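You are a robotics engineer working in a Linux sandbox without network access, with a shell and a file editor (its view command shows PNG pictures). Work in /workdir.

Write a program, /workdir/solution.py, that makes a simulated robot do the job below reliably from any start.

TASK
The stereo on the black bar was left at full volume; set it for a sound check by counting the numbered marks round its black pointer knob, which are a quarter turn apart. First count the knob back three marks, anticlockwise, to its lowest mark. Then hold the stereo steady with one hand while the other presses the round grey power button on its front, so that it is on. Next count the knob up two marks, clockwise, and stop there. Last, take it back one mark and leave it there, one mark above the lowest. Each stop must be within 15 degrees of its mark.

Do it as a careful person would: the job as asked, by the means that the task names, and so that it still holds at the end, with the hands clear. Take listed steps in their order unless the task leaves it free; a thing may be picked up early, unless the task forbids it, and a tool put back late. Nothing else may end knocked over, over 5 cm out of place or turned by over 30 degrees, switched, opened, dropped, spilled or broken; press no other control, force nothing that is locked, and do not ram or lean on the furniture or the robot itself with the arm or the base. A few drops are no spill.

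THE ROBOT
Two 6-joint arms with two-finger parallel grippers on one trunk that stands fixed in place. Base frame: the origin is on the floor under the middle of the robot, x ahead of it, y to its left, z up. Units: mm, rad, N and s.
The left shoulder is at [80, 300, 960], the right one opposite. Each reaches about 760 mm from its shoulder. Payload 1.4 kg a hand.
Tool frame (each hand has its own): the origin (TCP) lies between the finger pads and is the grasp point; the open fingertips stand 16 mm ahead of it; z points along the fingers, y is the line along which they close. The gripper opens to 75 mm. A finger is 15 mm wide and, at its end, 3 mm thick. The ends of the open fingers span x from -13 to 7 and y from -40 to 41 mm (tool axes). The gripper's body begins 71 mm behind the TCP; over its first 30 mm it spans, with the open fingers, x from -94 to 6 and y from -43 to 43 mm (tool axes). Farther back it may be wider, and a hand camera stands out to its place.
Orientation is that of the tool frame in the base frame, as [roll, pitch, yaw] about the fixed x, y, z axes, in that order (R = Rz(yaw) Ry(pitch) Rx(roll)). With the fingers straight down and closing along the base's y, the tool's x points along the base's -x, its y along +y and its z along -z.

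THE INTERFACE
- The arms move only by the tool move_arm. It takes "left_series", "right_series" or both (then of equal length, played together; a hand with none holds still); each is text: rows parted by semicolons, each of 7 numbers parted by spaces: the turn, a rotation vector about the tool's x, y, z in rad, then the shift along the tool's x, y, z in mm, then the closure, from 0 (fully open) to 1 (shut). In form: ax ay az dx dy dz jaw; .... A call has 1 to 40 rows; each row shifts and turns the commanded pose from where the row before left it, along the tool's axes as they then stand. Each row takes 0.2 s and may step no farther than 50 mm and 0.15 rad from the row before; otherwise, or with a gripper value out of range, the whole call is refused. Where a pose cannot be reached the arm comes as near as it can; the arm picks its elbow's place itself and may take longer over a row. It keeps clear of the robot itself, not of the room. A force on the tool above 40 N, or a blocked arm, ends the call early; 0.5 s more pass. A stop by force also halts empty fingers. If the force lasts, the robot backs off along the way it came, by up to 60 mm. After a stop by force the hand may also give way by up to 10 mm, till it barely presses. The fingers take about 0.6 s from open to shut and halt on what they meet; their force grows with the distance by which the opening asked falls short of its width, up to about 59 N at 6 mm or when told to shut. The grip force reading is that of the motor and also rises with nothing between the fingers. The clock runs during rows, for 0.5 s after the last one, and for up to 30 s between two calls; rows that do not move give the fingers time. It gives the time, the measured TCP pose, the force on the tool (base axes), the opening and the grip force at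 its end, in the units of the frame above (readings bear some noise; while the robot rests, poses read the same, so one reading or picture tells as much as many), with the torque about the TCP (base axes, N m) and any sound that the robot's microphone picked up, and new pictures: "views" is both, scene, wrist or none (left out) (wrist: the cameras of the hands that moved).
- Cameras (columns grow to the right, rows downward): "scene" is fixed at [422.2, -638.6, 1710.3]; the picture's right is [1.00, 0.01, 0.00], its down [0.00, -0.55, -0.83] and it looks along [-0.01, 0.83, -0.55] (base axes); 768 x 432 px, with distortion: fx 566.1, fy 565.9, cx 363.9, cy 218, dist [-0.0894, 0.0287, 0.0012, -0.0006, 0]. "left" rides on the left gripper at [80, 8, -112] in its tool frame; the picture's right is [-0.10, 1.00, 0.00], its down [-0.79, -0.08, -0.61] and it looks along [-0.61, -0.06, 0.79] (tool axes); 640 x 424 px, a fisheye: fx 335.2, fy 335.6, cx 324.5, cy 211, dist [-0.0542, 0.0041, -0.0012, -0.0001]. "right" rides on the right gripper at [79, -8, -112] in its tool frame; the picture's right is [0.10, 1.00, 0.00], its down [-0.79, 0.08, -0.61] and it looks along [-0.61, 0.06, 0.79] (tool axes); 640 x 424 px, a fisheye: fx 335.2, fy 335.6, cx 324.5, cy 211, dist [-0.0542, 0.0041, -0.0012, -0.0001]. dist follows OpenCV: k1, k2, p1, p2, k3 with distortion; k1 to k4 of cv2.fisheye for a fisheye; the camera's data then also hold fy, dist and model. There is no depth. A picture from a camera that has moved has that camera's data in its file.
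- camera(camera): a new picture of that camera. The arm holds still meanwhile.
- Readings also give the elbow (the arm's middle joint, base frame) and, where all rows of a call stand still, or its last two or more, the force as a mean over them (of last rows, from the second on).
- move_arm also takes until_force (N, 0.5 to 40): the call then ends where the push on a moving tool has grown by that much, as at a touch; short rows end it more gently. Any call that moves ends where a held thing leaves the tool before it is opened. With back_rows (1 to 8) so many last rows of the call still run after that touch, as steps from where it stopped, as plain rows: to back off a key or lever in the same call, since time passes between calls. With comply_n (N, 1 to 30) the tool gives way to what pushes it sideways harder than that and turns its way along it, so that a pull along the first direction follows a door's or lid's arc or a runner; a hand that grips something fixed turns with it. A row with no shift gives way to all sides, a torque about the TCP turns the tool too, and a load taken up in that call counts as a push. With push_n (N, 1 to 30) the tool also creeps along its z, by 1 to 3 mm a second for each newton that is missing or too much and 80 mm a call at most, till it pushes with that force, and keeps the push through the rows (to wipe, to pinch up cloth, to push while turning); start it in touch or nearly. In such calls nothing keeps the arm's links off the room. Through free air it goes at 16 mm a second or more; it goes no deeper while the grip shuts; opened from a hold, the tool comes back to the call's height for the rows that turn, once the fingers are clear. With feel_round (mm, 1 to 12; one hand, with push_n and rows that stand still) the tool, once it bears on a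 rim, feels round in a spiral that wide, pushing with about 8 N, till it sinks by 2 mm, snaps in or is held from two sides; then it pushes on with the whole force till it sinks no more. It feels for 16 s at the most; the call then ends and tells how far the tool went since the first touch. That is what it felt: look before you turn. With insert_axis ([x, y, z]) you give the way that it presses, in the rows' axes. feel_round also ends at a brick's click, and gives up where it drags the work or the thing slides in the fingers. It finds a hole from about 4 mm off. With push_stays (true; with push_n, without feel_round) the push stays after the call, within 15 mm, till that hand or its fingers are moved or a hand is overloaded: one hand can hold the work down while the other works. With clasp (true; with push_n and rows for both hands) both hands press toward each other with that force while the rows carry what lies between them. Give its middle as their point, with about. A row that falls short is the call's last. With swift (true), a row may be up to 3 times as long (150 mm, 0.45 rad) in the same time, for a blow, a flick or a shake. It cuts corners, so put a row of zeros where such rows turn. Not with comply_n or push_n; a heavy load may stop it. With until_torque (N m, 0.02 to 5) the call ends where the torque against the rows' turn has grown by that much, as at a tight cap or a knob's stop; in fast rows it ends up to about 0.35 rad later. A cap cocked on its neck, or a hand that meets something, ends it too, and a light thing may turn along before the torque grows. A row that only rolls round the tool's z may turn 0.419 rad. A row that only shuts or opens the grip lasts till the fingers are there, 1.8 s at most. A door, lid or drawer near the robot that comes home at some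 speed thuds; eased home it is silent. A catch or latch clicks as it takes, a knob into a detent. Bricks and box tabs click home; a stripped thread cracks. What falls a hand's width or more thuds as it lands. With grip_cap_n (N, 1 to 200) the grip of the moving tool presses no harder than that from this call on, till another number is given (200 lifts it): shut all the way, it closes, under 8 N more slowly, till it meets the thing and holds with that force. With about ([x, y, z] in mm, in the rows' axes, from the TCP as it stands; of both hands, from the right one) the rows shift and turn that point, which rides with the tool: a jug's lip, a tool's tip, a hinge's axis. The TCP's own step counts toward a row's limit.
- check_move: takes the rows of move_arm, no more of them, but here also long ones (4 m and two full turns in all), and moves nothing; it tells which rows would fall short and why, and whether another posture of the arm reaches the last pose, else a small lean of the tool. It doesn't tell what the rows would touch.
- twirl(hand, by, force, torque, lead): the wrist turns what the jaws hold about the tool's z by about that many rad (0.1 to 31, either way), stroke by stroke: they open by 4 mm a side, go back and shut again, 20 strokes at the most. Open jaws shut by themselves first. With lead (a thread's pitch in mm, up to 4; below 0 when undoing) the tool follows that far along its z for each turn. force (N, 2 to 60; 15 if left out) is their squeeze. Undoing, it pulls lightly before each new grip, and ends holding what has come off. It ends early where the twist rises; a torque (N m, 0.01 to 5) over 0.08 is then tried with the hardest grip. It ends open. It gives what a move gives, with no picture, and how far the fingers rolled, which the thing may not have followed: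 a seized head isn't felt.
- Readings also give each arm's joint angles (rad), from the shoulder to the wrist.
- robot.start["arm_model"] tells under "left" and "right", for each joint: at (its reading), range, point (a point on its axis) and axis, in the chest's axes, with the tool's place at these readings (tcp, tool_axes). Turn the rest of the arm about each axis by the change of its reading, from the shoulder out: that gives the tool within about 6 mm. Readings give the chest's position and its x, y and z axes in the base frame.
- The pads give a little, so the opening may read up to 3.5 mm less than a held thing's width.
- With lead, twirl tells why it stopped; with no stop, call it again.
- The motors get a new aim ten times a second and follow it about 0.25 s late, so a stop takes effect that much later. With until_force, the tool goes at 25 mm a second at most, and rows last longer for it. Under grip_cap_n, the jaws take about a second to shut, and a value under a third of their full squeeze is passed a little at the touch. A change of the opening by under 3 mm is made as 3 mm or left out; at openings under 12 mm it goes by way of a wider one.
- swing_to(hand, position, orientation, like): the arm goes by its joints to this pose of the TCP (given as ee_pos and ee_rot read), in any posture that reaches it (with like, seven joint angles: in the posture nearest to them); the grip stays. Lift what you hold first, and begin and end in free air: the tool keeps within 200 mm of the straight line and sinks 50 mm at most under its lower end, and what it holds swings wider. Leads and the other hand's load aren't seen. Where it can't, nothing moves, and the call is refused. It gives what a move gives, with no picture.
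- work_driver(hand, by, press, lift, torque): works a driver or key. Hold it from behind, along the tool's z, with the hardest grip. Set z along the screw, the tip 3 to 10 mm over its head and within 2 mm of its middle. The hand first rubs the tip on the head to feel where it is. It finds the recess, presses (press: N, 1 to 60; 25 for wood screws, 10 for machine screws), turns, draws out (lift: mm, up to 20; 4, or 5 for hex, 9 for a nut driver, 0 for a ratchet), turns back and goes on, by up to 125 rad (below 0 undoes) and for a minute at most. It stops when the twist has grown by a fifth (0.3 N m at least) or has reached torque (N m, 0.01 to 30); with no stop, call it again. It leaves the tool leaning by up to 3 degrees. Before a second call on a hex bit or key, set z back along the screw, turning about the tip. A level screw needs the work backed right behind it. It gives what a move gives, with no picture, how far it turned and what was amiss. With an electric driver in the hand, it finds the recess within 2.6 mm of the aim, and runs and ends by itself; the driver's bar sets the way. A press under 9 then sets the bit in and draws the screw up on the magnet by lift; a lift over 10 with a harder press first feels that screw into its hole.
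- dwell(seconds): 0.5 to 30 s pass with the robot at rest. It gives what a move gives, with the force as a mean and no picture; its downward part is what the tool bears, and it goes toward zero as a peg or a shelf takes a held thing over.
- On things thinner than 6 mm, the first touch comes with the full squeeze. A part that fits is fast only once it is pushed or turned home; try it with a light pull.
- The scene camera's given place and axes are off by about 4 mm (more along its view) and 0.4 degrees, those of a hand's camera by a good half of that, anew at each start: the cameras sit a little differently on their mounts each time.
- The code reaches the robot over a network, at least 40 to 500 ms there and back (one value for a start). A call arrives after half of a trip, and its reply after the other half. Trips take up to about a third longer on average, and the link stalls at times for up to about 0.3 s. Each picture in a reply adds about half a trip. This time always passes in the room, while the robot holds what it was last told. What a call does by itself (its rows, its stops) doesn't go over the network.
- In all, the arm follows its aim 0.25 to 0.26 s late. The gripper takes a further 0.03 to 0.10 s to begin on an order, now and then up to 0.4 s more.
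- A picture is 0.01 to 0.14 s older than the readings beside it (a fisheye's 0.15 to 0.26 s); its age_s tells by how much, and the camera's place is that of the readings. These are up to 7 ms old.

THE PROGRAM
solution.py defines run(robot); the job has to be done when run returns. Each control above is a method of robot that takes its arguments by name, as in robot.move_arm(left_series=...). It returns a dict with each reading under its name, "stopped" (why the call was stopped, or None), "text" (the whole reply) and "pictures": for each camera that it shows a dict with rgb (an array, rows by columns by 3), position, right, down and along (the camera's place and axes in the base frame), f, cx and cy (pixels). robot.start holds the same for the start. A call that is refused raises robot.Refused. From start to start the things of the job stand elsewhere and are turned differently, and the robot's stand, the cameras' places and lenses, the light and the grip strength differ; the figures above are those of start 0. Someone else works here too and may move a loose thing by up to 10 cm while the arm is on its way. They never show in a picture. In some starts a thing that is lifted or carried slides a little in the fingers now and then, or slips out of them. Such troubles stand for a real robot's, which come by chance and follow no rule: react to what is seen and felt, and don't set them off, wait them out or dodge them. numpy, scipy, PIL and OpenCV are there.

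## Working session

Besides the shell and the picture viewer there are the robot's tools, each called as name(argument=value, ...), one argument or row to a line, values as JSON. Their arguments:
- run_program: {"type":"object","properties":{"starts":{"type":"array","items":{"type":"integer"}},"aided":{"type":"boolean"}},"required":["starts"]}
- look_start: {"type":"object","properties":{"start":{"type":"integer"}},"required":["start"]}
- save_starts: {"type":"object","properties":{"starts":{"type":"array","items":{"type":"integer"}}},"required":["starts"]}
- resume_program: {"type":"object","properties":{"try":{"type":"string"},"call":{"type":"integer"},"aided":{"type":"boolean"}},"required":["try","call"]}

Start 0 reads:
clock: 0.0
left_ee_pos: [307.3, 300.2, 1034.3]
left_ee_rot: [3.131, 0.501, 3.131]
left_wrist_force: [0.1, -0.5, 0.2]
left_moment: [0.01, 0.01, -0.02]
left_width: 74.9
left_grasp_force: 0.1
left_joint angles: [0.005, -0.367, 0.0, 1.937, 1.07, 1.58, -0.003]
left_elbow: [-15.0, 299.9, 1206.0]
right_ee_pos: [396.1, -303.1, 884.3]
right_ee_rot: [-3.135, -0.004, 3.142]
right_wrist_force: [-0.5, 0.5, -1.1]
right_moment: [-0.02, -0.01, 0.0]
right_width: 74.9
right_grasp_force: 0.1
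right_joint angles: [-0.005, 0.468, 0.0, 1.628, 1.049, 1.578, -0.005]
right_elbow: [199.1, -301.0, 1196.0]
chest position: [0.1, 0.0, 960.0]
chest axes: [[1.0, 0.0, 0.0], [0.0, 1.0, 0.0], [0.0, 0.0, 1.0]]
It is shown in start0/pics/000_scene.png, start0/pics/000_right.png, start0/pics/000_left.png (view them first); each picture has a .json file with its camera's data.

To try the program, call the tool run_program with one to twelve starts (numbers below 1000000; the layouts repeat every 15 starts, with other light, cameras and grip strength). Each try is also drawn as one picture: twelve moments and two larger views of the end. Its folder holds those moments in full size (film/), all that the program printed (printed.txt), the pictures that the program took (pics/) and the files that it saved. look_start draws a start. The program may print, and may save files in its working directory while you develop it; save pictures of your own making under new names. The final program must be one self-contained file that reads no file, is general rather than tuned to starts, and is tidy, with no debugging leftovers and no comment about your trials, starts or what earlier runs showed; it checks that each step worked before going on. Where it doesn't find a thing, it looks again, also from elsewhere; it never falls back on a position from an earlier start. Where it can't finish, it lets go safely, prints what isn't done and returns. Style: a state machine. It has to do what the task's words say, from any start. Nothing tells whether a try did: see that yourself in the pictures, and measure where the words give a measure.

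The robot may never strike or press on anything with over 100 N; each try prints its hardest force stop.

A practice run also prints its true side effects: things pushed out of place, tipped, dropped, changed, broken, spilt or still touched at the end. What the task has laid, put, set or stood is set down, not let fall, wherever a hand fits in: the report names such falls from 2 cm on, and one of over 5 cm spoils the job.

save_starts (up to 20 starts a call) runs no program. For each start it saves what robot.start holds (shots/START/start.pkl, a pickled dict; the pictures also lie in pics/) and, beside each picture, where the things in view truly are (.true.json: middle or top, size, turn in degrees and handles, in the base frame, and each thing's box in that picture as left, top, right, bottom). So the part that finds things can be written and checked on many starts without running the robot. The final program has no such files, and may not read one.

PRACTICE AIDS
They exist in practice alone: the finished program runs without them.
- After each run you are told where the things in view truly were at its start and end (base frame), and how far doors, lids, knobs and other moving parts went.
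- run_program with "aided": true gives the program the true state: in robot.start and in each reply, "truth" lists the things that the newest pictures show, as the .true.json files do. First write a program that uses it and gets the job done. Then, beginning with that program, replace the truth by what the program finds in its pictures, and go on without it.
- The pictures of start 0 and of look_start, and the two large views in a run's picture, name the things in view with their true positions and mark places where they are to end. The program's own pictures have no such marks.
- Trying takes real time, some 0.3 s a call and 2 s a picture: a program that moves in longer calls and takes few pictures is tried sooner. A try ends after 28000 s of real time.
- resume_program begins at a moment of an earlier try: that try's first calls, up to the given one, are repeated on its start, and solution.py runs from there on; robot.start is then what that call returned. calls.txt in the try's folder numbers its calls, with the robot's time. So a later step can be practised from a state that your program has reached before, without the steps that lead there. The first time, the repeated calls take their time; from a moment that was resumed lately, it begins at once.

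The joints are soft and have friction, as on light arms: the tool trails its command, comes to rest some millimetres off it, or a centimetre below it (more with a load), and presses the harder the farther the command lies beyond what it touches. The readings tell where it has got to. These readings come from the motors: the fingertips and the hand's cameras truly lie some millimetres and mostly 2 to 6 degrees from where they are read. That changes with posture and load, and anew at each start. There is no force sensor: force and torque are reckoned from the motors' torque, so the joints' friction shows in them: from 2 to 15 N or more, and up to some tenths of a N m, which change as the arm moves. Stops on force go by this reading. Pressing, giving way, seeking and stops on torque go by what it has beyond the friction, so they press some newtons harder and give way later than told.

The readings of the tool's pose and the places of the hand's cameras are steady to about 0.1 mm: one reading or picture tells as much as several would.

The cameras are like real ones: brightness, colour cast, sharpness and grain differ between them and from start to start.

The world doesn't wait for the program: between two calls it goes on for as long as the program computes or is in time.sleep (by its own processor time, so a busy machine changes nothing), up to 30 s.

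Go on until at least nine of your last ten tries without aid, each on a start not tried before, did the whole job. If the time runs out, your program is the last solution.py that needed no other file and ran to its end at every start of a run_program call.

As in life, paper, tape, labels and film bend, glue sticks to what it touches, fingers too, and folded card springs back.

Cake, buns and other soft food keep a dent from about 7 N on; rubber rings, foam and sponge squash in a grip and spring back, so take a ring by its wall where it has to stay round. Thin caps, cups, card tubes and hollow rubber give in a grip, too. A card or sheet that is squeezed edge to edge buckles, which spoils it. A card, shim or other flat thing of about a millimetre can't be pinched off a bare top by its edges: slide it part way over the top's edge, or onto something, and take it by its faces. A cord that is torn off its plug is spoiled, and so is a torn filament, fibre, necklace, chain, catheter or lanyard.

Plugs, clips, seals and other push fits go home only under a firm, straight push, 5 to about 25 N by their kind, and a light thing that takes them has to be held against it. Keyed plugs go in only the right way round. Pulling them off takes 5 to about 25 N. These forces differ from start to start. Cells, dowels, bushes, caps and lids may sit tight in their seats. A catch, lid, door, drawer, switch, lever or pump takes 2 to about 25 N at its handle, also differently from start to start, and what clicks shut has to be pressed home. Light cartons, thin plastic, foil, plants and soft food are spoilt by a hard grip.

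```bash
cd /workdir; ls -laR . | head -50; cat start0/pics/*.json; nproc; python3 -c "import cv2, scipy, numpy; print(cv2.__version__, scipy.__version__, numpy.__version__)"
```

```text
.:
total 16
drwxr-xr-x  4 agent agent 4096 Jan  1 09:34 .
drwxr-xr-x 22 root  root  4096 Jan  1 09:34 ..
drwxr-xr-x  2 agent agent 4096 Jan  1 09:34 pics
drwxr-xr-x  3 agent agent 4096 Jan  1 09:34 start0

./pics:
total 8
drwxr-xr-x 2 agent agent 4096 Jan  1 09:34 .
drwxr-xr-x 4 agent agent 4096 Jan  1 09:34 ..

./start0:
total 12
drwxr-xr-x 3 agent agent 4096 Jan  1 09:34 .
drwxr-xr-x 4 agent agent 4096 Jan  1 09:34 ..
drwxr-xr-x 2 agent agent 4096 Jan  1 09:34 pics

./start0/pics:
total 1140
drwxr-xr-x 2 agent agent   4096 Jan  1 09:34 .
drwxr-xr-x 3 agent agent   4096 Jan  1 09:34 ..
-rw-r--r-- 1 agent agent    275 Jan  1  1970 000_left.json
-rw-r--r-- 1 agent agent 349520 Jan  1  1970 000_left.png
-rw-r--r-- 1 agent agent    272 Jan  1  1970 000_right.json
-rw-r--r-- 1 agent agent 366582 Jan  1  1970 000_right.png
-rw-r--r-- 1 agent agent    270 Jan  1  1970 000_scene.json
-rw-r--r-- 1 agent agent 422974 Jan  1  1970 000_scene.png
{"position": [182.6, 308.1, 1094.7], "right": [0.0897, 0.9944, 0.0564], "down": [0.3959, -0.0875, 0.9141], "along": [0.9139, -0.0597, -0.4016], "f": 335.2, "cx": 324.5, "cy": 211.0, "fy": 335.6, "dist": [-0.0542, 0.0041, -0.0012, -0.0001], "model": "fisheye", "age_s": 0.183}{"position": [316.8, -309.6, 996.8], "right": [-0.0992, 0.995, -0.0055], "down": [0.7891, 0.082, 0.6088], "along": [0.6062, 0.056, -0.7933], "f": 335.2, "cx": 324.5, "cy": 211.0, "fy": 335.6, "dist": [-0.0542, 0.0041, -0.0012, -0.0001], "model": "fisheye", "age_s": 0.202}{"position": [422.2, -638.6, 1710.3], "right": [1.0, 0.0072, 0.0], "down": [0.004, -0.5515, -0.8341], "along": [-0.006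, 0.8341, -0.5515], "f": 566.1, "cx": 363.9, "cy": 218.0, "fy": 565.9, "dist": [-0.0894, 0.0287, 0.0012, -0.0006, 0], "model": "radial", "age_s": 0.051}2
4.12.0 1.16.1 2.3.5
```

View /workdir/start0/pics/000_scene.png

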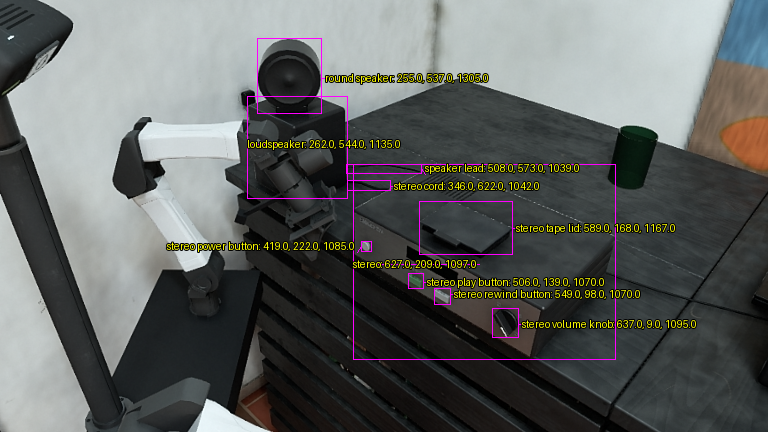

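View /workdir/start0/pics/000_right.png

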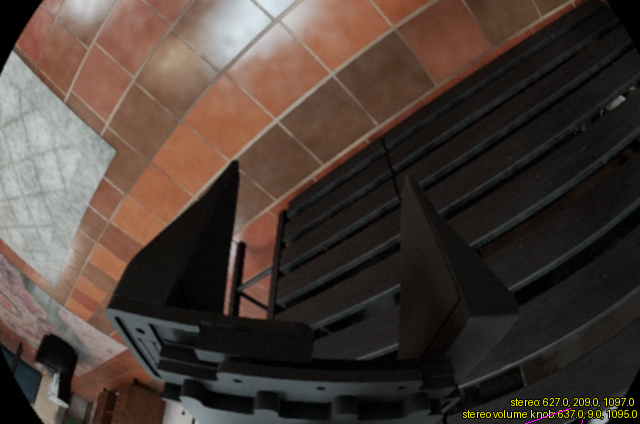

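View /workdir/start0/pics/000_left.png

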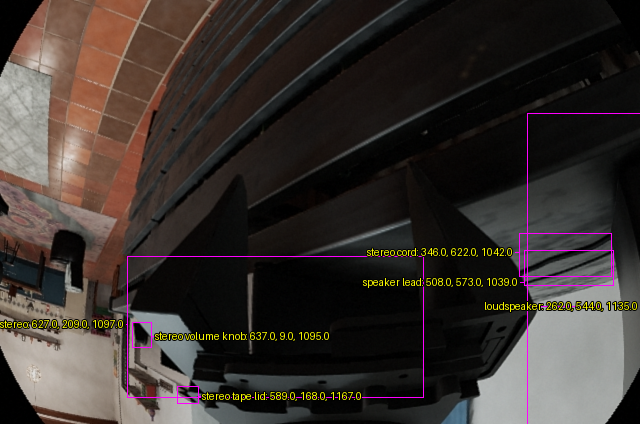

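save_starts(
  starts=[0,1,2,3,4,5,6,7,8,9,10,11,12,13,14,15,16,17,18,19],
)

```text
shots/0: start.pkl, pics/000_scene.true.json, pics/000_right.true.json, pics/000_left.true.json
shots/1: start.pkl, pics/000_scene.true.json, pics/000_right.true.json, pics/000_left.true.json
shots/2: start.pkl, pics/000_scene.true.json, pics/000_right.true.json, pics/000_left.true.json
shots/3: start.pkl, pics/000_scene.true.json, pics/000_right.true.json, pics/000_left.true.json
shots/4: start.pkl, pics/000_scene.true.json, pics/000_right.true.json, pics/000_left.true.json
shots/5: start.pkl, pics/000_scene.true.json, pics/000_right.true.json, pics/000_left.true.json
shots/6: start.pkl, pics/000_scene.true.json, pics/000_right.true.json, pics/000_left.true.json
shots/7: start.pkl, pics/000_scene.true.json, pics/000_right.true.json, pics/000_left.true.json
shots/8: start.pkl, pics/000_scene.true.json, pics/000_right.true.json, pics/000_left.true.json
shots/9: start.pkl, pics/000_scene.true.json, pics/000_right.true.json, pics/000_left.true.json
shots/10: start.pkl, pics/000_scene.true.json, pics/000_right.true.json, pics/000_left.true.json
shots/11: start.pkl, pics/000_scene.true.json, pics/000_right.true.json, pics/000_left.true.json
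shots/12: start.pkl, pics/000_scene.true.json, pics/000_right.true.json, pics/000_left.true.json
shots/13: start.pkl, pics/000_scene.true.json, pics/000_right.true.json, pics/000_left.true.json
shots/14: start.pkl, pics/000_scene.true.json, pics/000_right.true.json, pics/000_left.true.json
shots/15: start.pkl, pics/000_scene.true.json, pics/000_right.true.json, pics/000_left.true.json
shots/16: start.pkl, pics/000_scene.true.json, pics/000_right.true.json, pics/000_left.true.json
shots/17: start.pkl, pics/000_scene.true.json, pics/000_right.true.json, pics/000_left.true.json
shots/18: start.pkl, pics/000_scene.true.json, pics/000_right.true.json, pics/000_left.true.json
shots/19: start.pkl, pics/000_scene.true.json, pics/000_right.true.json, pics/000_left.true.json
```

```bash
cd /workdir; ls shots/0/pics; cat shots/0/pics/000_scene.true.json; python3 -c "
import pickle,pprint
d=pickle.load(open('shots/0/start.pkl','rb'))
for k,v in d.items():
    if k=='pictures':
        for c,p in v.items():
            print(c,{kk:(vv if kk!='rgb' else vv.shape) for kk,vv in p.items()})
    else:
        print(k,':'); pprint.pprint(v,width=200)
"
```

```text
000_left.json
000_left.png
000_left.true.json
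000_right.json
000_right.png
000_right.true.json
000_scene.json
000_scene.png
000_scene.true.json
{"time_s": 0.0, "things": [{"name": "stereo volume knob", "centre": [637.0, 9.0, 1095.0], "handles": [[632.0, 4.0, 1095.0]], "moves": "turns", "axis": [0.69, 0.72, 0.0], "pivot": [643.0, 14.0, 1095.0], "now": 270.0, "shut_open": [0.0, 270.0], "box": [492, 308, 518, 337]}, {"name": "stereo", "centre": [627.0, 209.0, 1097.0], "size": [400.0, 260.0, 124.0], "yaw": -44.0, "tilt": 0, "foot_top_z": [1035.0, 1159.0], "box": [353, 164, 615, 359]}, {"name": "stereo power button", "centre": [419.0, 222.0, 1085.0], "handles": [[417.0, 220.0, 1085.0]], "moves": "slides", "axis": [0.69, 0.72, 0.0], "now": -0.0, "shut_open": [0.0, 3.0], "box": [361, 241, 371, 251]}, {"name": "stereo play button", "centre": [506.0, 139.0, 1070.0], "handles": [[504.0, 137.0, 1070.0]], "moves": "slides", "axis": [0.69, 0.72, 0.0], "now": -0.0, "shut_open": [0.0, 3.0], "box": [408, 273, 423, 288]}, {"name": "loudspeaker", "centre": [262.0, 544.0, 1135.0], "size": [170.0, 150.0, 200.0], "yaw": -45.0, "tilt": 0, "foot_top_z": [1035.0, 1235.0], "box": [247, 96, 347, 198]}, {"name": "stereo rewind button", "centre": [549.0, 98.0, 1070.0], "handles": [[547.0, 96.0, 1070.0]], "moves": "slides", "axis": [0.69, 0.72, 0.0], "now": -0.0, "shut_open": [0.0, 3.0], "box": [434, 288, 450, 304]}, {"name": "stereo cord", "centre": [346.0, 622.0, 1042.0], "corners": [[87.0, 862.0, 1057.0], [87.0, 862.0, 1064.0], [646.0, 373.0, 1065.0], [646.0, 373.0, 1065.0]], "top_z": 1100.0, "box": [347, 180, 390, 190]}, {"name": "stereo tape lid", "centre": [589.0, 168.0, 1167.0], "handles": [[551.0, 129.0, 1167.0]], "moves": "turns", "axis": [-0.72, 0.69, 0.0], "pivot": [626.0, 207.0, 1166.0], "now": -0.0, "shut_open": [0.0, 100.0], "box":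 [419, 201, 512, 254]}, {"name": "speaker lead", "centre": [508.0, 573.0, 1039.0], "corners": [[433.0, 636.0, 1037.0], [317.0, 600.0, 1054.0], [596.0, 422.0, 1055.0], [612.0, 514.0, 1037.0]], "top_z": 1055.0, "box": [346, 164, 421, 173]}, {"name": "round speaker", "centre": [255.0, 537.0, 1305.0], "size": [132.0, 80.0, 141.0], "yaw": 5.0, "tilt": 0, "foot_top_z": [1235.0, 1376.0], "box": [257, 38, 321, 113]}]}stopped :
None
text :
('clock: 0.0\n'
 'left_ee_pos: [307.3, 300.2, 1034.3]\n'
 'left_ee_rot: [3.131, 0.501, 3.131]\n'
 'left_wrist_force: [0.1, -0.5, 0.2]\n'
 'left_moment: [0.01, 0.01, -0.02]\n'
 'left_width: 74.9\n'
 'left_grasp_force: 0.1\n'
 'left_joint angles: [0.005, -0.367, 0.0, 1.937, 1.07, 1.58, -0.003]\n'
 'left_elbow: [-15.0, 299.9, 1206.0]\n'
 'right_ee_pos: [396.1, -303.1, 884.3]\n'
 'right_ee_rot: [-3.135, -0.004, 3.142]\n'
 'right_wrist_force: [-0.5, 0.5, -1.1]\n'
 'right_moment: [-0.02, -0.01, 0.0]\n'
 'right_width: 74.9\n'
 'right_grasp_force: 0.1\n'
 'right_joint angles: [-0.005, 0.468, 0.0, 1.628, 1.049, 1.578, -0.005]\n'
 'right_elbow: [199.1, -301.0, 1196.0]\n'
 'chest position: [0.1, 0.0, 960.0]\n'
 'chest axes: [[1.0, 0.0, 0.0], [0.0, 1.0, 0.0], [0.0, 0.0, 1.0]]')
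clock :
0.0
left_ee_pos :
[307.3, 300.2, 1034.3]
left_ee_rot :
[3.131, 0.501, 3.131]
left_wrist_force :
[0.1, -0.5, 0.2]
left_moment :
[0.01, 0.01, -0.02]
left_width :
74.9
left_grasp_force :
0.1
left_joint angles :
[0.005, -0.367, 0.0, 1.937, 1.07, 1.58, -0.003]
left_elbow :
[-15.0, 299.9, 1206.0]
right_ee_pos :
[396.1, -303.1, 884.3]
right_ee_rot :
[-3.135, -0.004, 3.142]
right_wrist_force :
[-0.5, 0.5, -1.1]
right_moment :
[-0.02, -0.01, 0.0]
right_width :
74.9
right_grasp_force :
0.1
right_joint angles :
[-0.005, 0.468, 0.0, 1.628, 1.049, 1.578, -0.005]
right_elbow :
[199.1, -301.0, 1196.0]
chest position :
[0.1, 0.0, 960.0]
chest axes :
[[1.0, 0.0, 0.0], [0.0, 1.0, 0.0], [0.0, 0.0, 1.0]]
scene {'position': array([ 422.2, -638.6, 1710.3]), 'right': array([1.    , 0.0072, 0.    ]), 'down': array([ 0.004 , -0.5515, -0.8341]), 'along': array([-0.006 ,  0.8341, -0.5515]), 'f': 566.1, 'cx': 363.9, 'cy': 218.0, 'fy': 565.9, 'dist': array([-0.0894,  0.0287,  0.0012, -0.0006,  0.    ]), 'model': 'radial', 'age_s': 0.051, 'rgb': (432, 768, 3)}
right {'position': array([ 316.8, -309.6,  996.8]), 'right': array([-0.0992,  0.995 , -0.0055]), 'down': array([0.7891, 0.082 , 0.6088]), 'along': array([ 0.6062,  0.056 , -0.7933]), 'f': 335.2, 'cx': 324.5, 'cy': 211.0, 'fy': 335.6, 'dist': array([-0.0542,  0.0041, -0.0012, -0.0001]), 'model': 'fisheye', 'age_s': 0.202, 'rgb': (424, 640, 3)}
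left {'position': array([ 182.6,  308.1, 1094.7]), 'right': array([0.0897, 0.9944, 0.0564]), 'down': array([ 0.3959, -0.0875,  0.9141]), 'along': array([ 0.9139, -0.0597, -0.4016]), 'f': 335.2, 'cx': 324.5, 'cy': 211.0, 'fy': 335.6, 'dist': array([-0.0542,  0.0041, -0.0012, -0.0001]), 'model': 'fisheye', 'age_s': 0.183, 'rgb': (424, 640, 3)}
arm_model :
{'left': {'at': [0.00541, -0.36652, 0.0, 1.93784, 1.06971, 1.57865, -0.00401],
          'axis': [[0.0, 0.0, -1.0], [0.0055, 1.0, 0.0], [0.0, 0.0, 0.0], [0.0055, 1.0, 0.0], [0.0055, 1.0, 0.0], [0.8773, -0.0048, 0.4799], [-0.48, -0.0053, 0.8773]],
          'point': [[60.0, 300.0, -40.9], [80.0, 299.9, 0.0], [80.0, 299.9, 0.0], [-14.6, 300.4, 246.5], [230.4, 299.0, 306.3], [300.6, 298.7, 260.4], [282.9, 299.1, 210.4]],
          'range': [[-2.58309, 3.01942], [-1.53589, 2.05949], [0.0, 0.0], [0.03491, 3.05433], [-1.53589, 1.53589], [0.03491, 3.10669], [-2.05949, 2.05949]],
          'slides': [False, False, False, False, False, False, False],
          'tcp': [307.2, 300.1, 74.4],
          'tool_axes': [[-0.8773, 0.0088, -0.4799], [0.0052, 0.9999, 0.0088], [0.48, 0.0053, -0.8773]]},
 'right': {'at': [-0.00471, 0.4681, 0.0, 1.62892, 1.04859, 1.57778, -0.00559],
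           'axis': [[0.0, 0.0, 1.0], [0.0048, 1.0, 0.0], [0.0, 0.0, 0.0], [0.0048, 1.0, 0.0], [0.0048, 1.0, 0.0], [-1.0, 0.0048, 0.0039], [-0.0039, -0.0069, -1.0]],
           'point': [[60.0, -300.0, -40.9], [80.0, -300.1, 0.0], [80.0, -300.1, 0.0], [199.1, -300.6, 235.6], [441.1, -301.8, 164.5], [480.3, -302.0, 90.3], [440.7, -302.1, 55.2]],
           'range': [[-2.58309, 3.01942], [-1.53589, 2.05949], [0.0, 0.0], [0.03491, 3.05433], [-1.53589, 1.53589], [0.03491, 3.10669], [-2.05949, 2.05949]],
           'slides': [False, False, False, False, False, False, False],
           'tcp': [396.2, -303.0, -75.7],
           'tool_axes': [[-1.0, -0.0009, 0.0039], [-0.0009, 1.0, -0.0069], [-0.0039, -0.0069, -1.0]]}}
```

```bash
cd /workdir; mkdir -p dev; python3 -c "
import cv2,numpy as np
for g in range(0,3):
    ims=[]
    for s in range(g*6,g*6+6):
        im=cv2.imread(f'shots/{s}/pics/000_scene.png'); cv2.putText(im,str(s),(10,30),0,1,(0,255,255),2); ims.append(im)
    cv2.imwrite(f'dev/m{g}.png',np.vstack([np.hstack(ims[i:i+2]) for i in (0,2,4)]))
"
```

```text
(no output)
```

View /workdir/dev/m0.png

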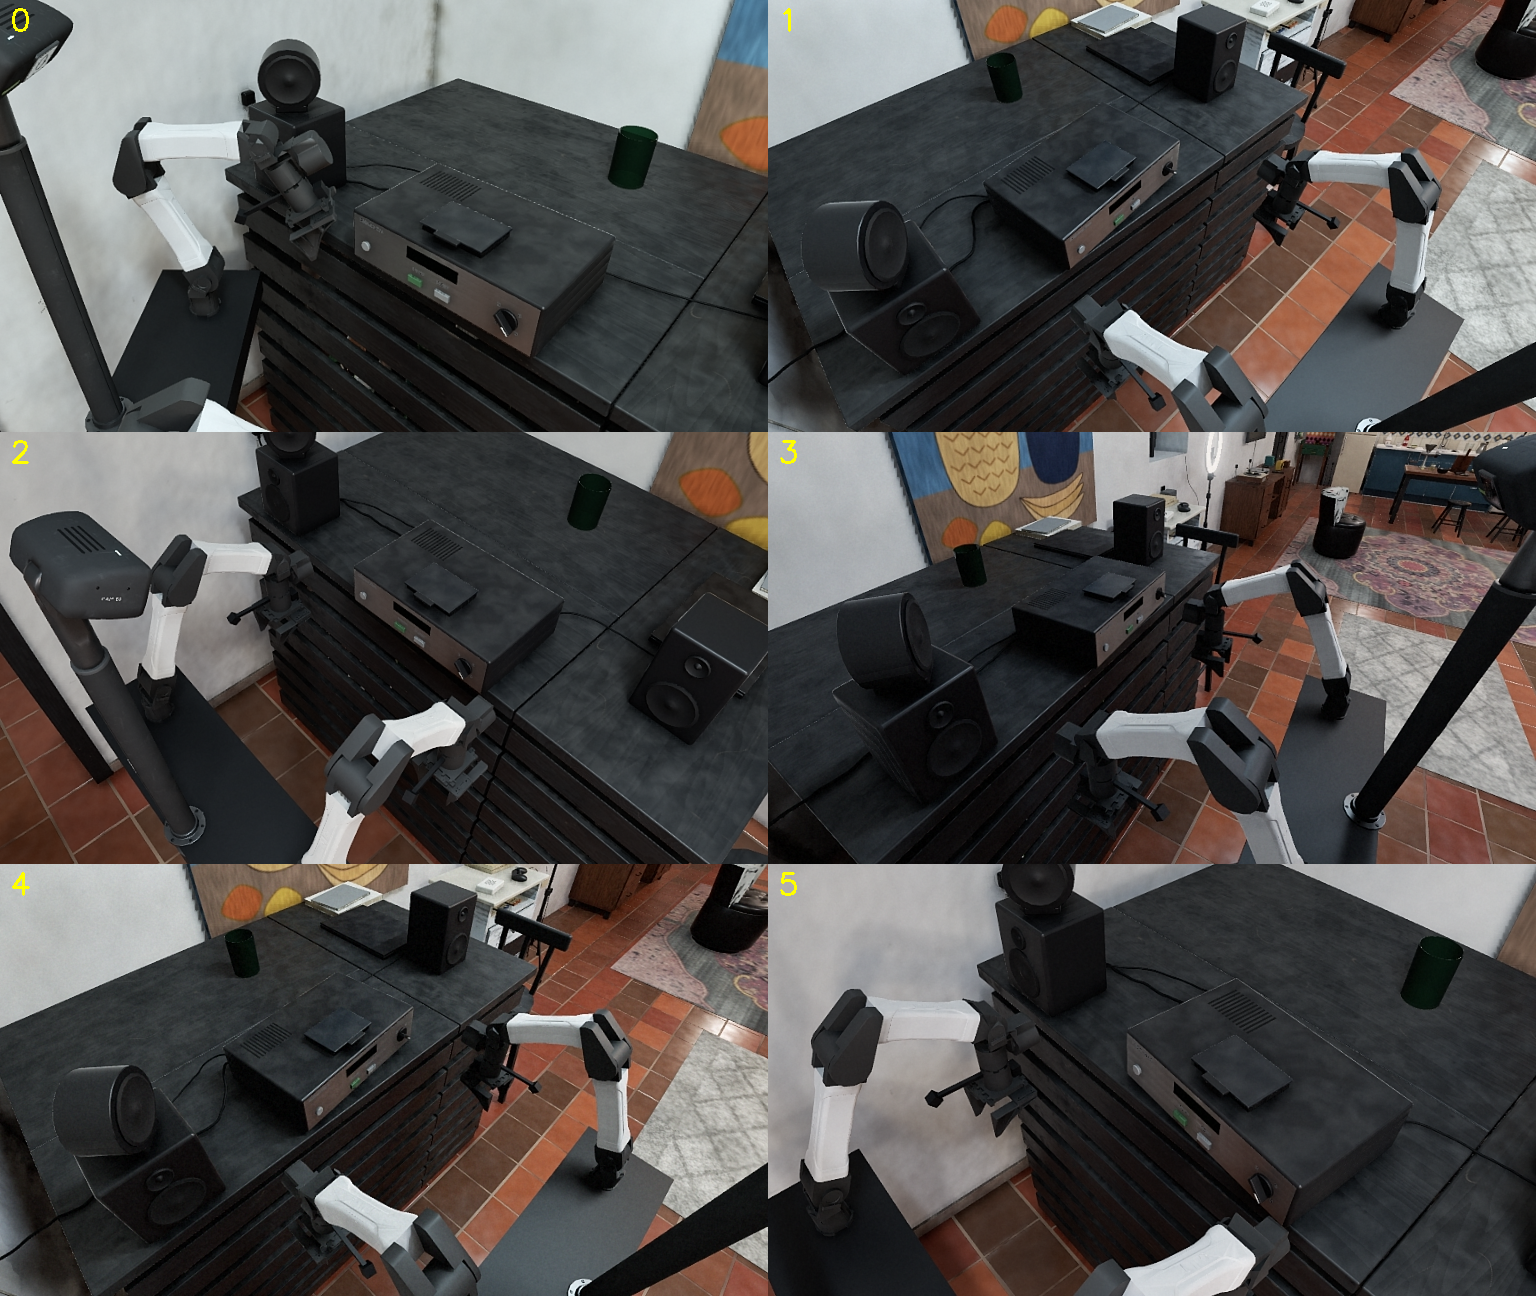

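View /workdir/dev/m1.png

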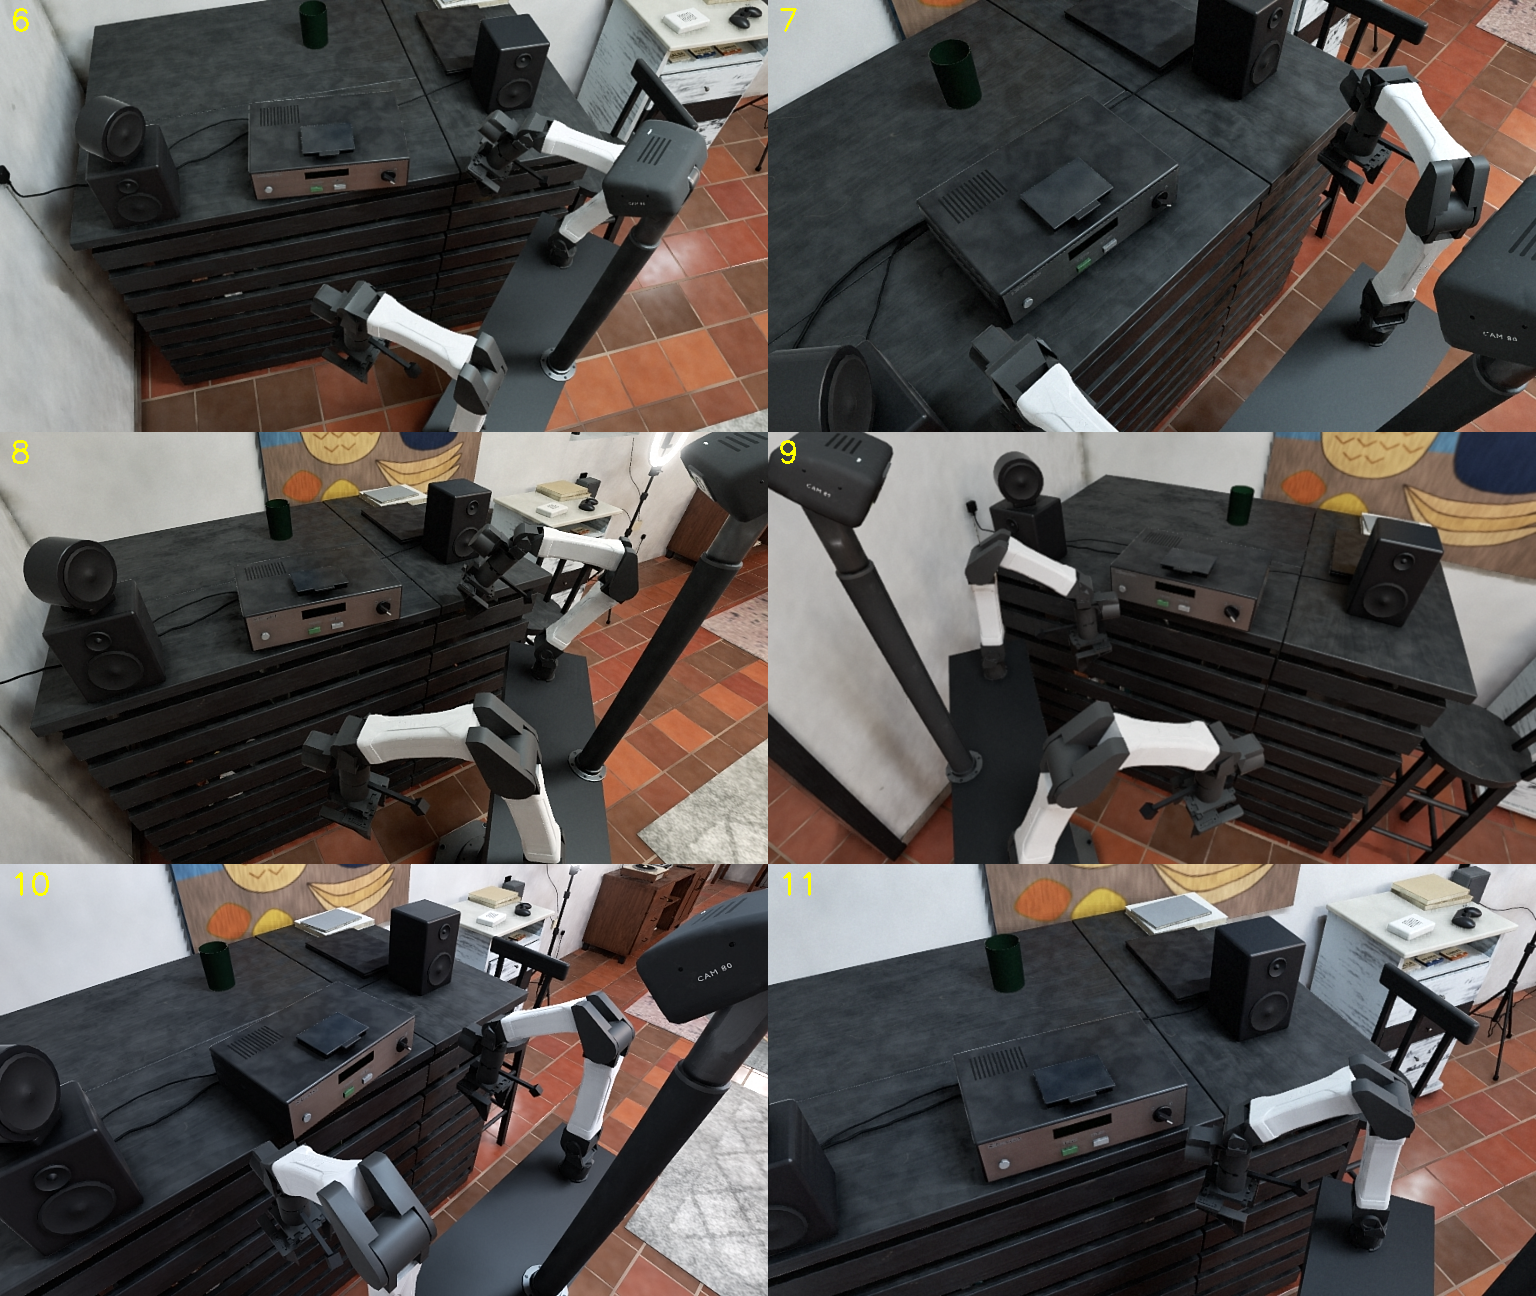

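View /workdir/dev/m2.png

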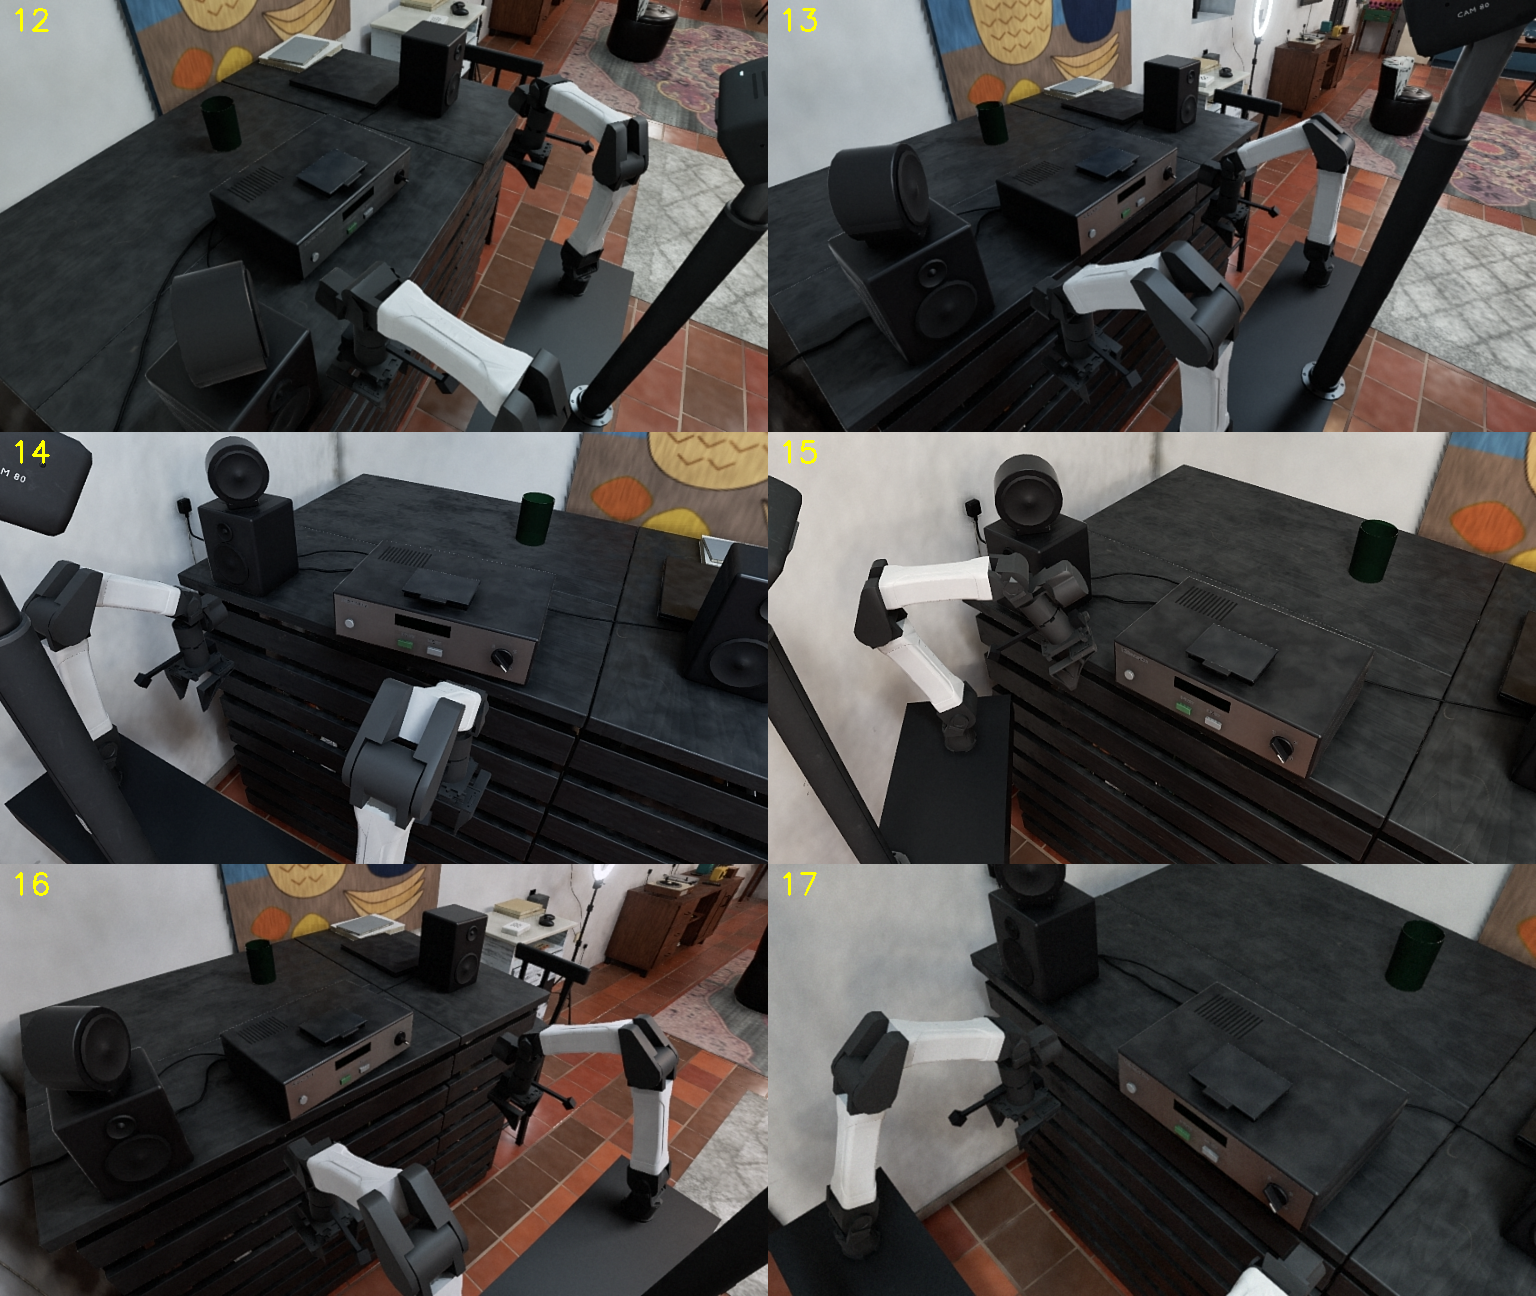

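```bash
cd /workdir; python3 -c "
import pickle,json,numpy as np
for s in range(20):
    d=pickle.load(open(f'shots/{s}/start.pkl','rb'))
    T={}
    for c in ('scene','left','right'):
        for t in json.load(open(f'shots/{s}/pics/000_{c}.true.json'))['things']: T[t['name']]=t
    st=T['stereo']; c=np.array(st['centre']); 
    ax=np.array(T['stereo volume knob']['axis']); ax/=np.linalg.norm(ax); u=np.array([ax[1],-ax[0],0])
    print(s,st['centre'],st['size'],st['yaw'],st['foot_top_z'],'L',d['left_ee_pos'],d['left_ee_rot'],'R',d['right_ee_pos'],d['right_ee_rot'],'cam',d['pictures']['scene']['position'],d['pictures']['scene']['along'], d['pictures']['scene']['f'])
    out=''
    for n,t in T.items():
        p=np.array(t['centre'])-c
        out+=f'  {n}:({p@u:.0f},{p@ax:.0f},{p[2]:.0f})'
    print('   ',out, T['stereo volume knob']['now'],T['stereo volume knob']['shut_open'])
"
```

```text
0 [627.0, 209.0, 1097.0] [400.0, 260.0, 124.0] -44.0 [1035.0, 1159.0] L [307.3, 300.2, 1034.3] [3.131, 0.501, 3.131] R [396.1, -303.1, 884.3] [-3.135, -0.004, 3.142] cam [ 422.2 -638.6 1710.3] [-0.006   0.8341 -0.5515] 566.1
      stereo volume knob:(146,-137,-2)  stereo:(0,0,0)  stereo power button:(-159,-135,-12)  stereo play button:(-39,-134,-27)  loudspeaker:(-495,-11,38)  stereo rewind button:(20,-134,-27)  stereo cord:(-489,104,-55)  stereo tape lid:(1,-56,70)  speaker lead:(-338,180,-58)  round speaker:(-496,-21,208) 270.0 [0.0, 270.0]
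1 [775.0, 86.0, 1097.0] [400.0, 260.0, 124.0] -83.0 [1035.0, 1159.0] L [397.8, 302.9, 885.7] [3.136, 0.005, 3.142] R [393.7, -301.0, 884.5] [-3.136, -0.014, -3.137] cam [ 185.3  480.8 1777.7] [ 0.4722 -0.4323 -0.7682] 404.7
      stereo volume knob:(145,-138,-2)  stereo:(0,0,0)  stereo power button:(-160,-133,-12)  stereo play button:(-40,-134,-27)  stereo rewind button:(20,-134,-27) 270.0 [0.0, 270.0]
2 [682.0, -59.0, 1097.0] [400.0, 260.0, 124.0] -89.0 [1029.0, 1165.0] L [396.7, 299.5, 889.3] [3.135, -0.002, 3.131] R [397.4, -297.7, 887.6] [3.136, -0.001, -3.133] cam [ -94.2 -611.1 1986.7] [ 0.44    0.4911 -0.7518] 566.1
      stereo volume knob:(144,-139,-3)  stereo:(0,0,0)  stereo power button:(-160,-133,-17)  stereo rewind button:(20,-134,-30)  stereo play button:(-40,-134,-31)  loudspeaker:(-559,-0,38)  stereo tape lid:(-1,-56,68) 270.0 [0.0, 270.0]
3 [754.0, -110.0, 1097.0] [400.0, 260.0, 124.0] -87.0 [1035.0, 1159.0] L [397.2, 300.7, 884.3] [-3.135, 0.002, -3.142] R [399.0, -297.6, 883.7] [3.136, 0.007, -3.133] cam [ 173.3  631.7 1610.3] [ 0.4258 -0.6809 -0.5959] 365.9
      stereo volume knob:(145,-137,-2)  stereo:(0,0,0)  stereo power button:(-160,-134,-12)  stereo rewind button:(20,-134,-27)  stereo play button:(-40,-134,-27)  loudspeaker:(-561,-6,38) 270.0 [0.0, 270.0]
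4 [741.0, 34.0, 1097.0] [400.0, 260.0, 124.0] -83.0 [1035.0, 1159.0] L [397.1, 302.6, 893.6] [3.136, -0.004, -3.142] R [398.3, -297.2, 884.4] [3.133, 0.005, -3.131] cam [ 147.6  465.4 1759.8] [ 0.4743 -0.4624 -0.7491] 398.2
      stereo volume knob:(144,-138,-2)  stereo:(0,0,0)  stereo power button:(-160,-134,-12)  stereo play button:(-40,-134,-27)  stereo rewind button:(20,-133,-27)  loudspeaker:(-471,-14,38) 270.0 [0.0, 270.0]
5 [714.0, -118.0, 1097.0] [400.0, 260.0, 124.0] -95.0 [1035.0, 1159.0] L [397.8, 299.0, 884.7] [3.138, 0.004, 3.129] R [398.5, -297.3, 883.7] [3.136, 0.006, -3.131] cam [ 130.1 -460.6 1772.9] [ 0.4611  0.5262 -0.7145] 566.1
      stereo volume knob:(144,-139,-2)  stereo:(0,0,0)  stereo power button:(-161,-133,-12)  stereo rewind button:(19,-134,-27)  stereo play button:(-40,-133,-27)  loudspeaker:(-512,-90,38)  stereo tape lid:(-0,-55,70)  stereo cord:(-500,51,-54) 270.0 [0.0, 270.0]
6 [722.0, -142.0, 1097.0] [400.0, 260.0, 124.0] -141.0 [1035.0, 1159.0] L [305.3, 300.3, 1030.0] [3.134, -0.002, 3.133] R [307.4, -298.1, 1035.1] [3.14, 0.504, -3.131] cam [  75.1  704.4 2178.1] [ 0.3176 -0.5106 -0.799 ] 566.1
      stereo volume knob:(145,-137,-2)  stereo:(0,0,0)  stereo power button:(-160,-133,-12)  loudspeaker:(542,197,55)  speaker lead:(355,240,-58)  stereo rewind button:(19,-134,-27)  taped carton:(547,148,-347) 270.0 [0.0, 270.0]
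7 [629.0, 31.0, 1097.0] [400.0, 260.0, 124.0] -93.0 [1035.0, 1159.0] L [305.9, 300.0, 1032.4] [3.136, -0.002, 3.131] R [236.7, -463.8, 1034.9] [-3.128, 0.0, 3.138] cam [  79.7  387.4 1918.5] [ 0.4021 -0.418  -0.8146] 566.1
      stereo volume knob:(145,-138,-2)  stereo:(0,0,0)  stereo power button:(-159,-135,-12)  loudspeaker:(579,55,55)  stereo play button:(-39,-134,-27)  stereo rewind button:(21,-134,-27)  round speaker:(-458,-197,208)  stereo tape lid:(0,-55,70)  speaker lead:(-331,63,-58) 270.0 [0.0, 270.0]
8 [719.0, -152.0, 1097.0] [400.0, 260.0, 124.0] -141.0 [1035.0, 1159.0] L [397.5, 297.9, 884.6] [-3.137, 0.003, 3.133] R [306.2, -300.2, 1034.5] [3.136, 0.498, -3.142] cam [ 295.   654.2 1654.7] [ 0.251  -0.714  -0.6536] 386.3
      stereo volume knob:(145,-137,-2)  stereo:(0,0,0)  stereo power button:(-160,-134,-12)  loudspeaker:(535,188,55)  speaker lead:(347,239,-58)  stereo rewind button:(20,-134,-27)  taped carton:(540,139,-347)  stereo tape lid:(-0,-55,70) 270.0 [0.0, 270.0]
9 [663.0, 252.0, 1097.0] [400.0, 260.0, 124.0] -44.0 [1035.0, 1159.0] L [298.4, 244.3, 884.0] [-3.135, 0.0, 3.14] R [396.1, -299.9, 884.4] [-3.135, -0.003, -3.133] cam [ 176.  -597.9 1684. ] [ 0.2514  0.6908 -0.678 ] 389.4
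      stereo volume knob:(146,-137,-2)  stereo:(0,0,0)  stereo power button:(-160,-134,-12)  stereo play button:(-40,-134,-27)  stereo rewind button:(20,-134,-27)  enamel cup:(-182,97,-442)  bar gate door:(-209,-91,-603)  stereo tape lid:(0,-55,70)  loudspeaker:(-541,-15,38) 270.0 [0.0, 270.0]
10 [596.0, 58.0, 1097.0] [400.0, 260.0, 124.0] -82.0 [1035.0, 1159.0] L [303.4, 302.2, 888.6] [3.138, -0.009, 3.14] R [306.8, -298.8, 884.5] [3.135, 0.005, -3.136] cam [ -51.1  475.3 1674.9] [ 0.5649 -0.4867 -0.6664] 408.9
      stereo volume knob:(145,-139,-2)  stereo:(0,0,0)  stereo power button:(-160,-133,-12)  stereo play button:(-40,-134,-27)  stereo rewind button:(19,-134,-27)  bar gate door:(-219,-64,-603)  taped carton:(518,32,-347)  stereo tape lid:(0,-56,70)  enamel cup:(-170,120,-442) 270.0 [0.0, 270.0]
11 [691.0, -261.0, 1097.0] [400.0, 260.0, 124.0] -137.0 [1035.0, 1159.0] L [397.5, 301.0, 885.4] [3.136, 0.002, 3.137] R [300.4, -245.8, 884.1] [-3.14, 0.007, -3.14] cam [ 268.5  460.7 1860.9] [ 0.2727 -0.6898 -0.6707] 566.1
      stereo volume knob:(146,-137,-2)  stereo:(0,0,0)  stereo power button:(-159,-134,-12)  stereo rewind button:(20,-134,-27)  stereo play button:(-39,-134,-27) 270.0 [0.0, 270.0]
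12 [669.0, -66.0, 1097.0] [400.0, 260.0, 124.0] -96.0 [1035.0, 1159.0] L [299.0, 243.8, 1032.4] [-3.135, -0.002, 3.142] R [238.3, -461.4, 1034.5] [-3.14, 0.007, 3.138] cam [ 170.3  567.2 1764.2] [ 0.3626 -0.6179 -0.6976] 447.3
      stereo volume knob:(146,-137,-2)  stereo:(0,0,0)  stereo power button:(-159,-134,-12)  loudspeaker:(-441,-249,38)  round speaker:(-440,-259,208)  stereo play button:(-39,-134,-27)  stereo rewind button:(21,-134,-27)  speaker lead:(-320,10,-58) 270.0 [0.0, 270.0]
13 [606.0, -24.0, 1097.0] [400.0, 260.0, 124.0] -88.0 [1035.0, 1159.0] L [306.7, 298.6, 885.0] [-3.136, 0.005, 3.135] R [306.1, -300.4, 884.4] [3.136, 0.002, -3.14] cam [  -4.9  590.  1588.9] [ 0.4968 -0.6449 -0.5808] 384.4
      stereo volume knob:(145,-137,-2)  stereo:(0,0,0)  stereo power button:(-159,-134,-12)  stereo rewind button:(20,-134,-27)  stereo play button:(-40,-134,-27)  loudspeaker:(-475,-22,38)  stereo cord:(-472,97,-55) 270.0 [0.0, 270.0]
14 [651.0, -152.0, 1097.0] [400.0, 260.0, 124.0] -84.0 [1035.0, 1159.0] L [306.1, 302.1, 884.8] [3.136, 0.004, -3.141] R [307.1, -299.0, 884.7] [3.135, 0.007, -3.136] cam [-158.8 -430.2 1630.6] [ 0.6765  0.3976 -0.6199] 472.7
      stereo volume knob:(145,-137,-2)  stereo:(0,0,0)  stereo power button:(-159,-134,-12)  stereo rewind button:(21,-134,-27)  stereo play button:(-40,-134,-27)  loudspeaker:(-503,20,38)  stereo tape lid:(0,-55,70) 270.0 [0.0, 270.0]
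15 [627.0, 209.0, 1097.0] [400.0, 260.0, 124.0] -44.0 [1035.0, 1159.0] L [306.6, 300.4, 1034.2] [-3.137, 0.499, -3.141] R [395.8, -303.0, 884.2] [-3.135, -0.005, 3.141] cam [ 330.1 -541.8 1807. ] [ 0.0953  0.7533 -0.6507] 566.1
      stereo volume knob:(146,-137,-2)  stereo:(0,0,0)  stereo power button:(-159,-135,-12)  stereo play button:(-39,-134,-27)  loudspeaker:(-495,-11,38)  stereo rewind button:(20,-134,-27)  stereo cord:(-489,104,-55)  stereo tape lid:(1,-56,70)  speaker lead:(-338,180,-58)  round speaker:(-496,-21,208) 270.0 [0.0, 270.0]
16 [775.0, 86.0, 1097.0] [400.0, 260.0, 124.0] -83.0 [1035.0, 1159.0] L [397.0, 299.7, 885.1] [3.137, 0.001, 3.133] R [393.7, -301.2, 884.7] [-3.137, -0.014, -3.136] cam [  55.3  486.9 1655.9] [ 0.6086 -0.4575 -0.6483] 395.6
      stereo volume knob:(145,-138,-2)  stereo:(0,0,0)  stereo power button:(-160,-133,-12)  stereo play button:(-40,-134,-27)  stereo rewind button:(20,-134,-27) 270.0 [0.0, 270.0]
17 [682.0, -59.0, 1097.0] [400.0, 260.0, 124.0] -89.0 [1029.0, 1165.0] L [396.8, 302.8, 887.0] [3.136, 0.0, 3.142] R [395.7, -299.2, 885.9] [-3.138, -0.009, -3.131] cam [ 106.4 -381.3 1795.6] [ 0.4609  0.4988 -0.7341] 566.1
      stereo volume knob:(144,-139,-3)  stereo:(0,0,0)  stereo power button:(-160,-133,-17)  stereo rewind button:(20,-134,-30)  stereo play button:(-40,-134,-31)  loudspeaker:(-559,-0,38)  stereo tape lid:(-1,-56,68) 270.0 [0.0, 270.0]
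18 [754.0, -110.0, 1097.0] [400.0, 260.0, 124.0] -87.0 [1035.0, 1159.0] L [397.7, 297.2, 884.7] [-3.135, 0.004, 3.131] R [398.8, -300.6, 883.8] [3.136, 0.007, -3.141] cam [-233.4 -593.4 1864.7] [ 0.6172  0.4469 -0.6476] 566.1
      stereo volume knob:(145,-137,-2)  stereo:(0,0,0)  stereo power button:(-160,-134,-12)  stereo rewind button:(20,-134,-27)  stereo play button:(-40,-134,-27)  loudspeaker:(-561,-6,38) 270.0 [0.0, 270.0]
19 [741.0, 34.0, 1097.0] [400.0, 260.0, 124.0] -83.0 [1035.0, 1159.0] L [398.1, 302.9, 897.7] [3.135, 0.0, -3.142] R [398.0, -303.1, 884.5] [-3.135, 0.005, 3.142] cam [-199.7  741.  1743.6] [ 0.6336 -0.5566 -0.5373] 561.9
      stereo volume knob:(144,-138,-2)  stereo:(0,0,0)  stereo power button:(-160,-134,-12)  stereo play button:(-40,-134,-27)  stereo rewind button:(20,-133,-27)  loudspeaker:(-471,-14,38) 270.0 [0.0, 270.0]
```

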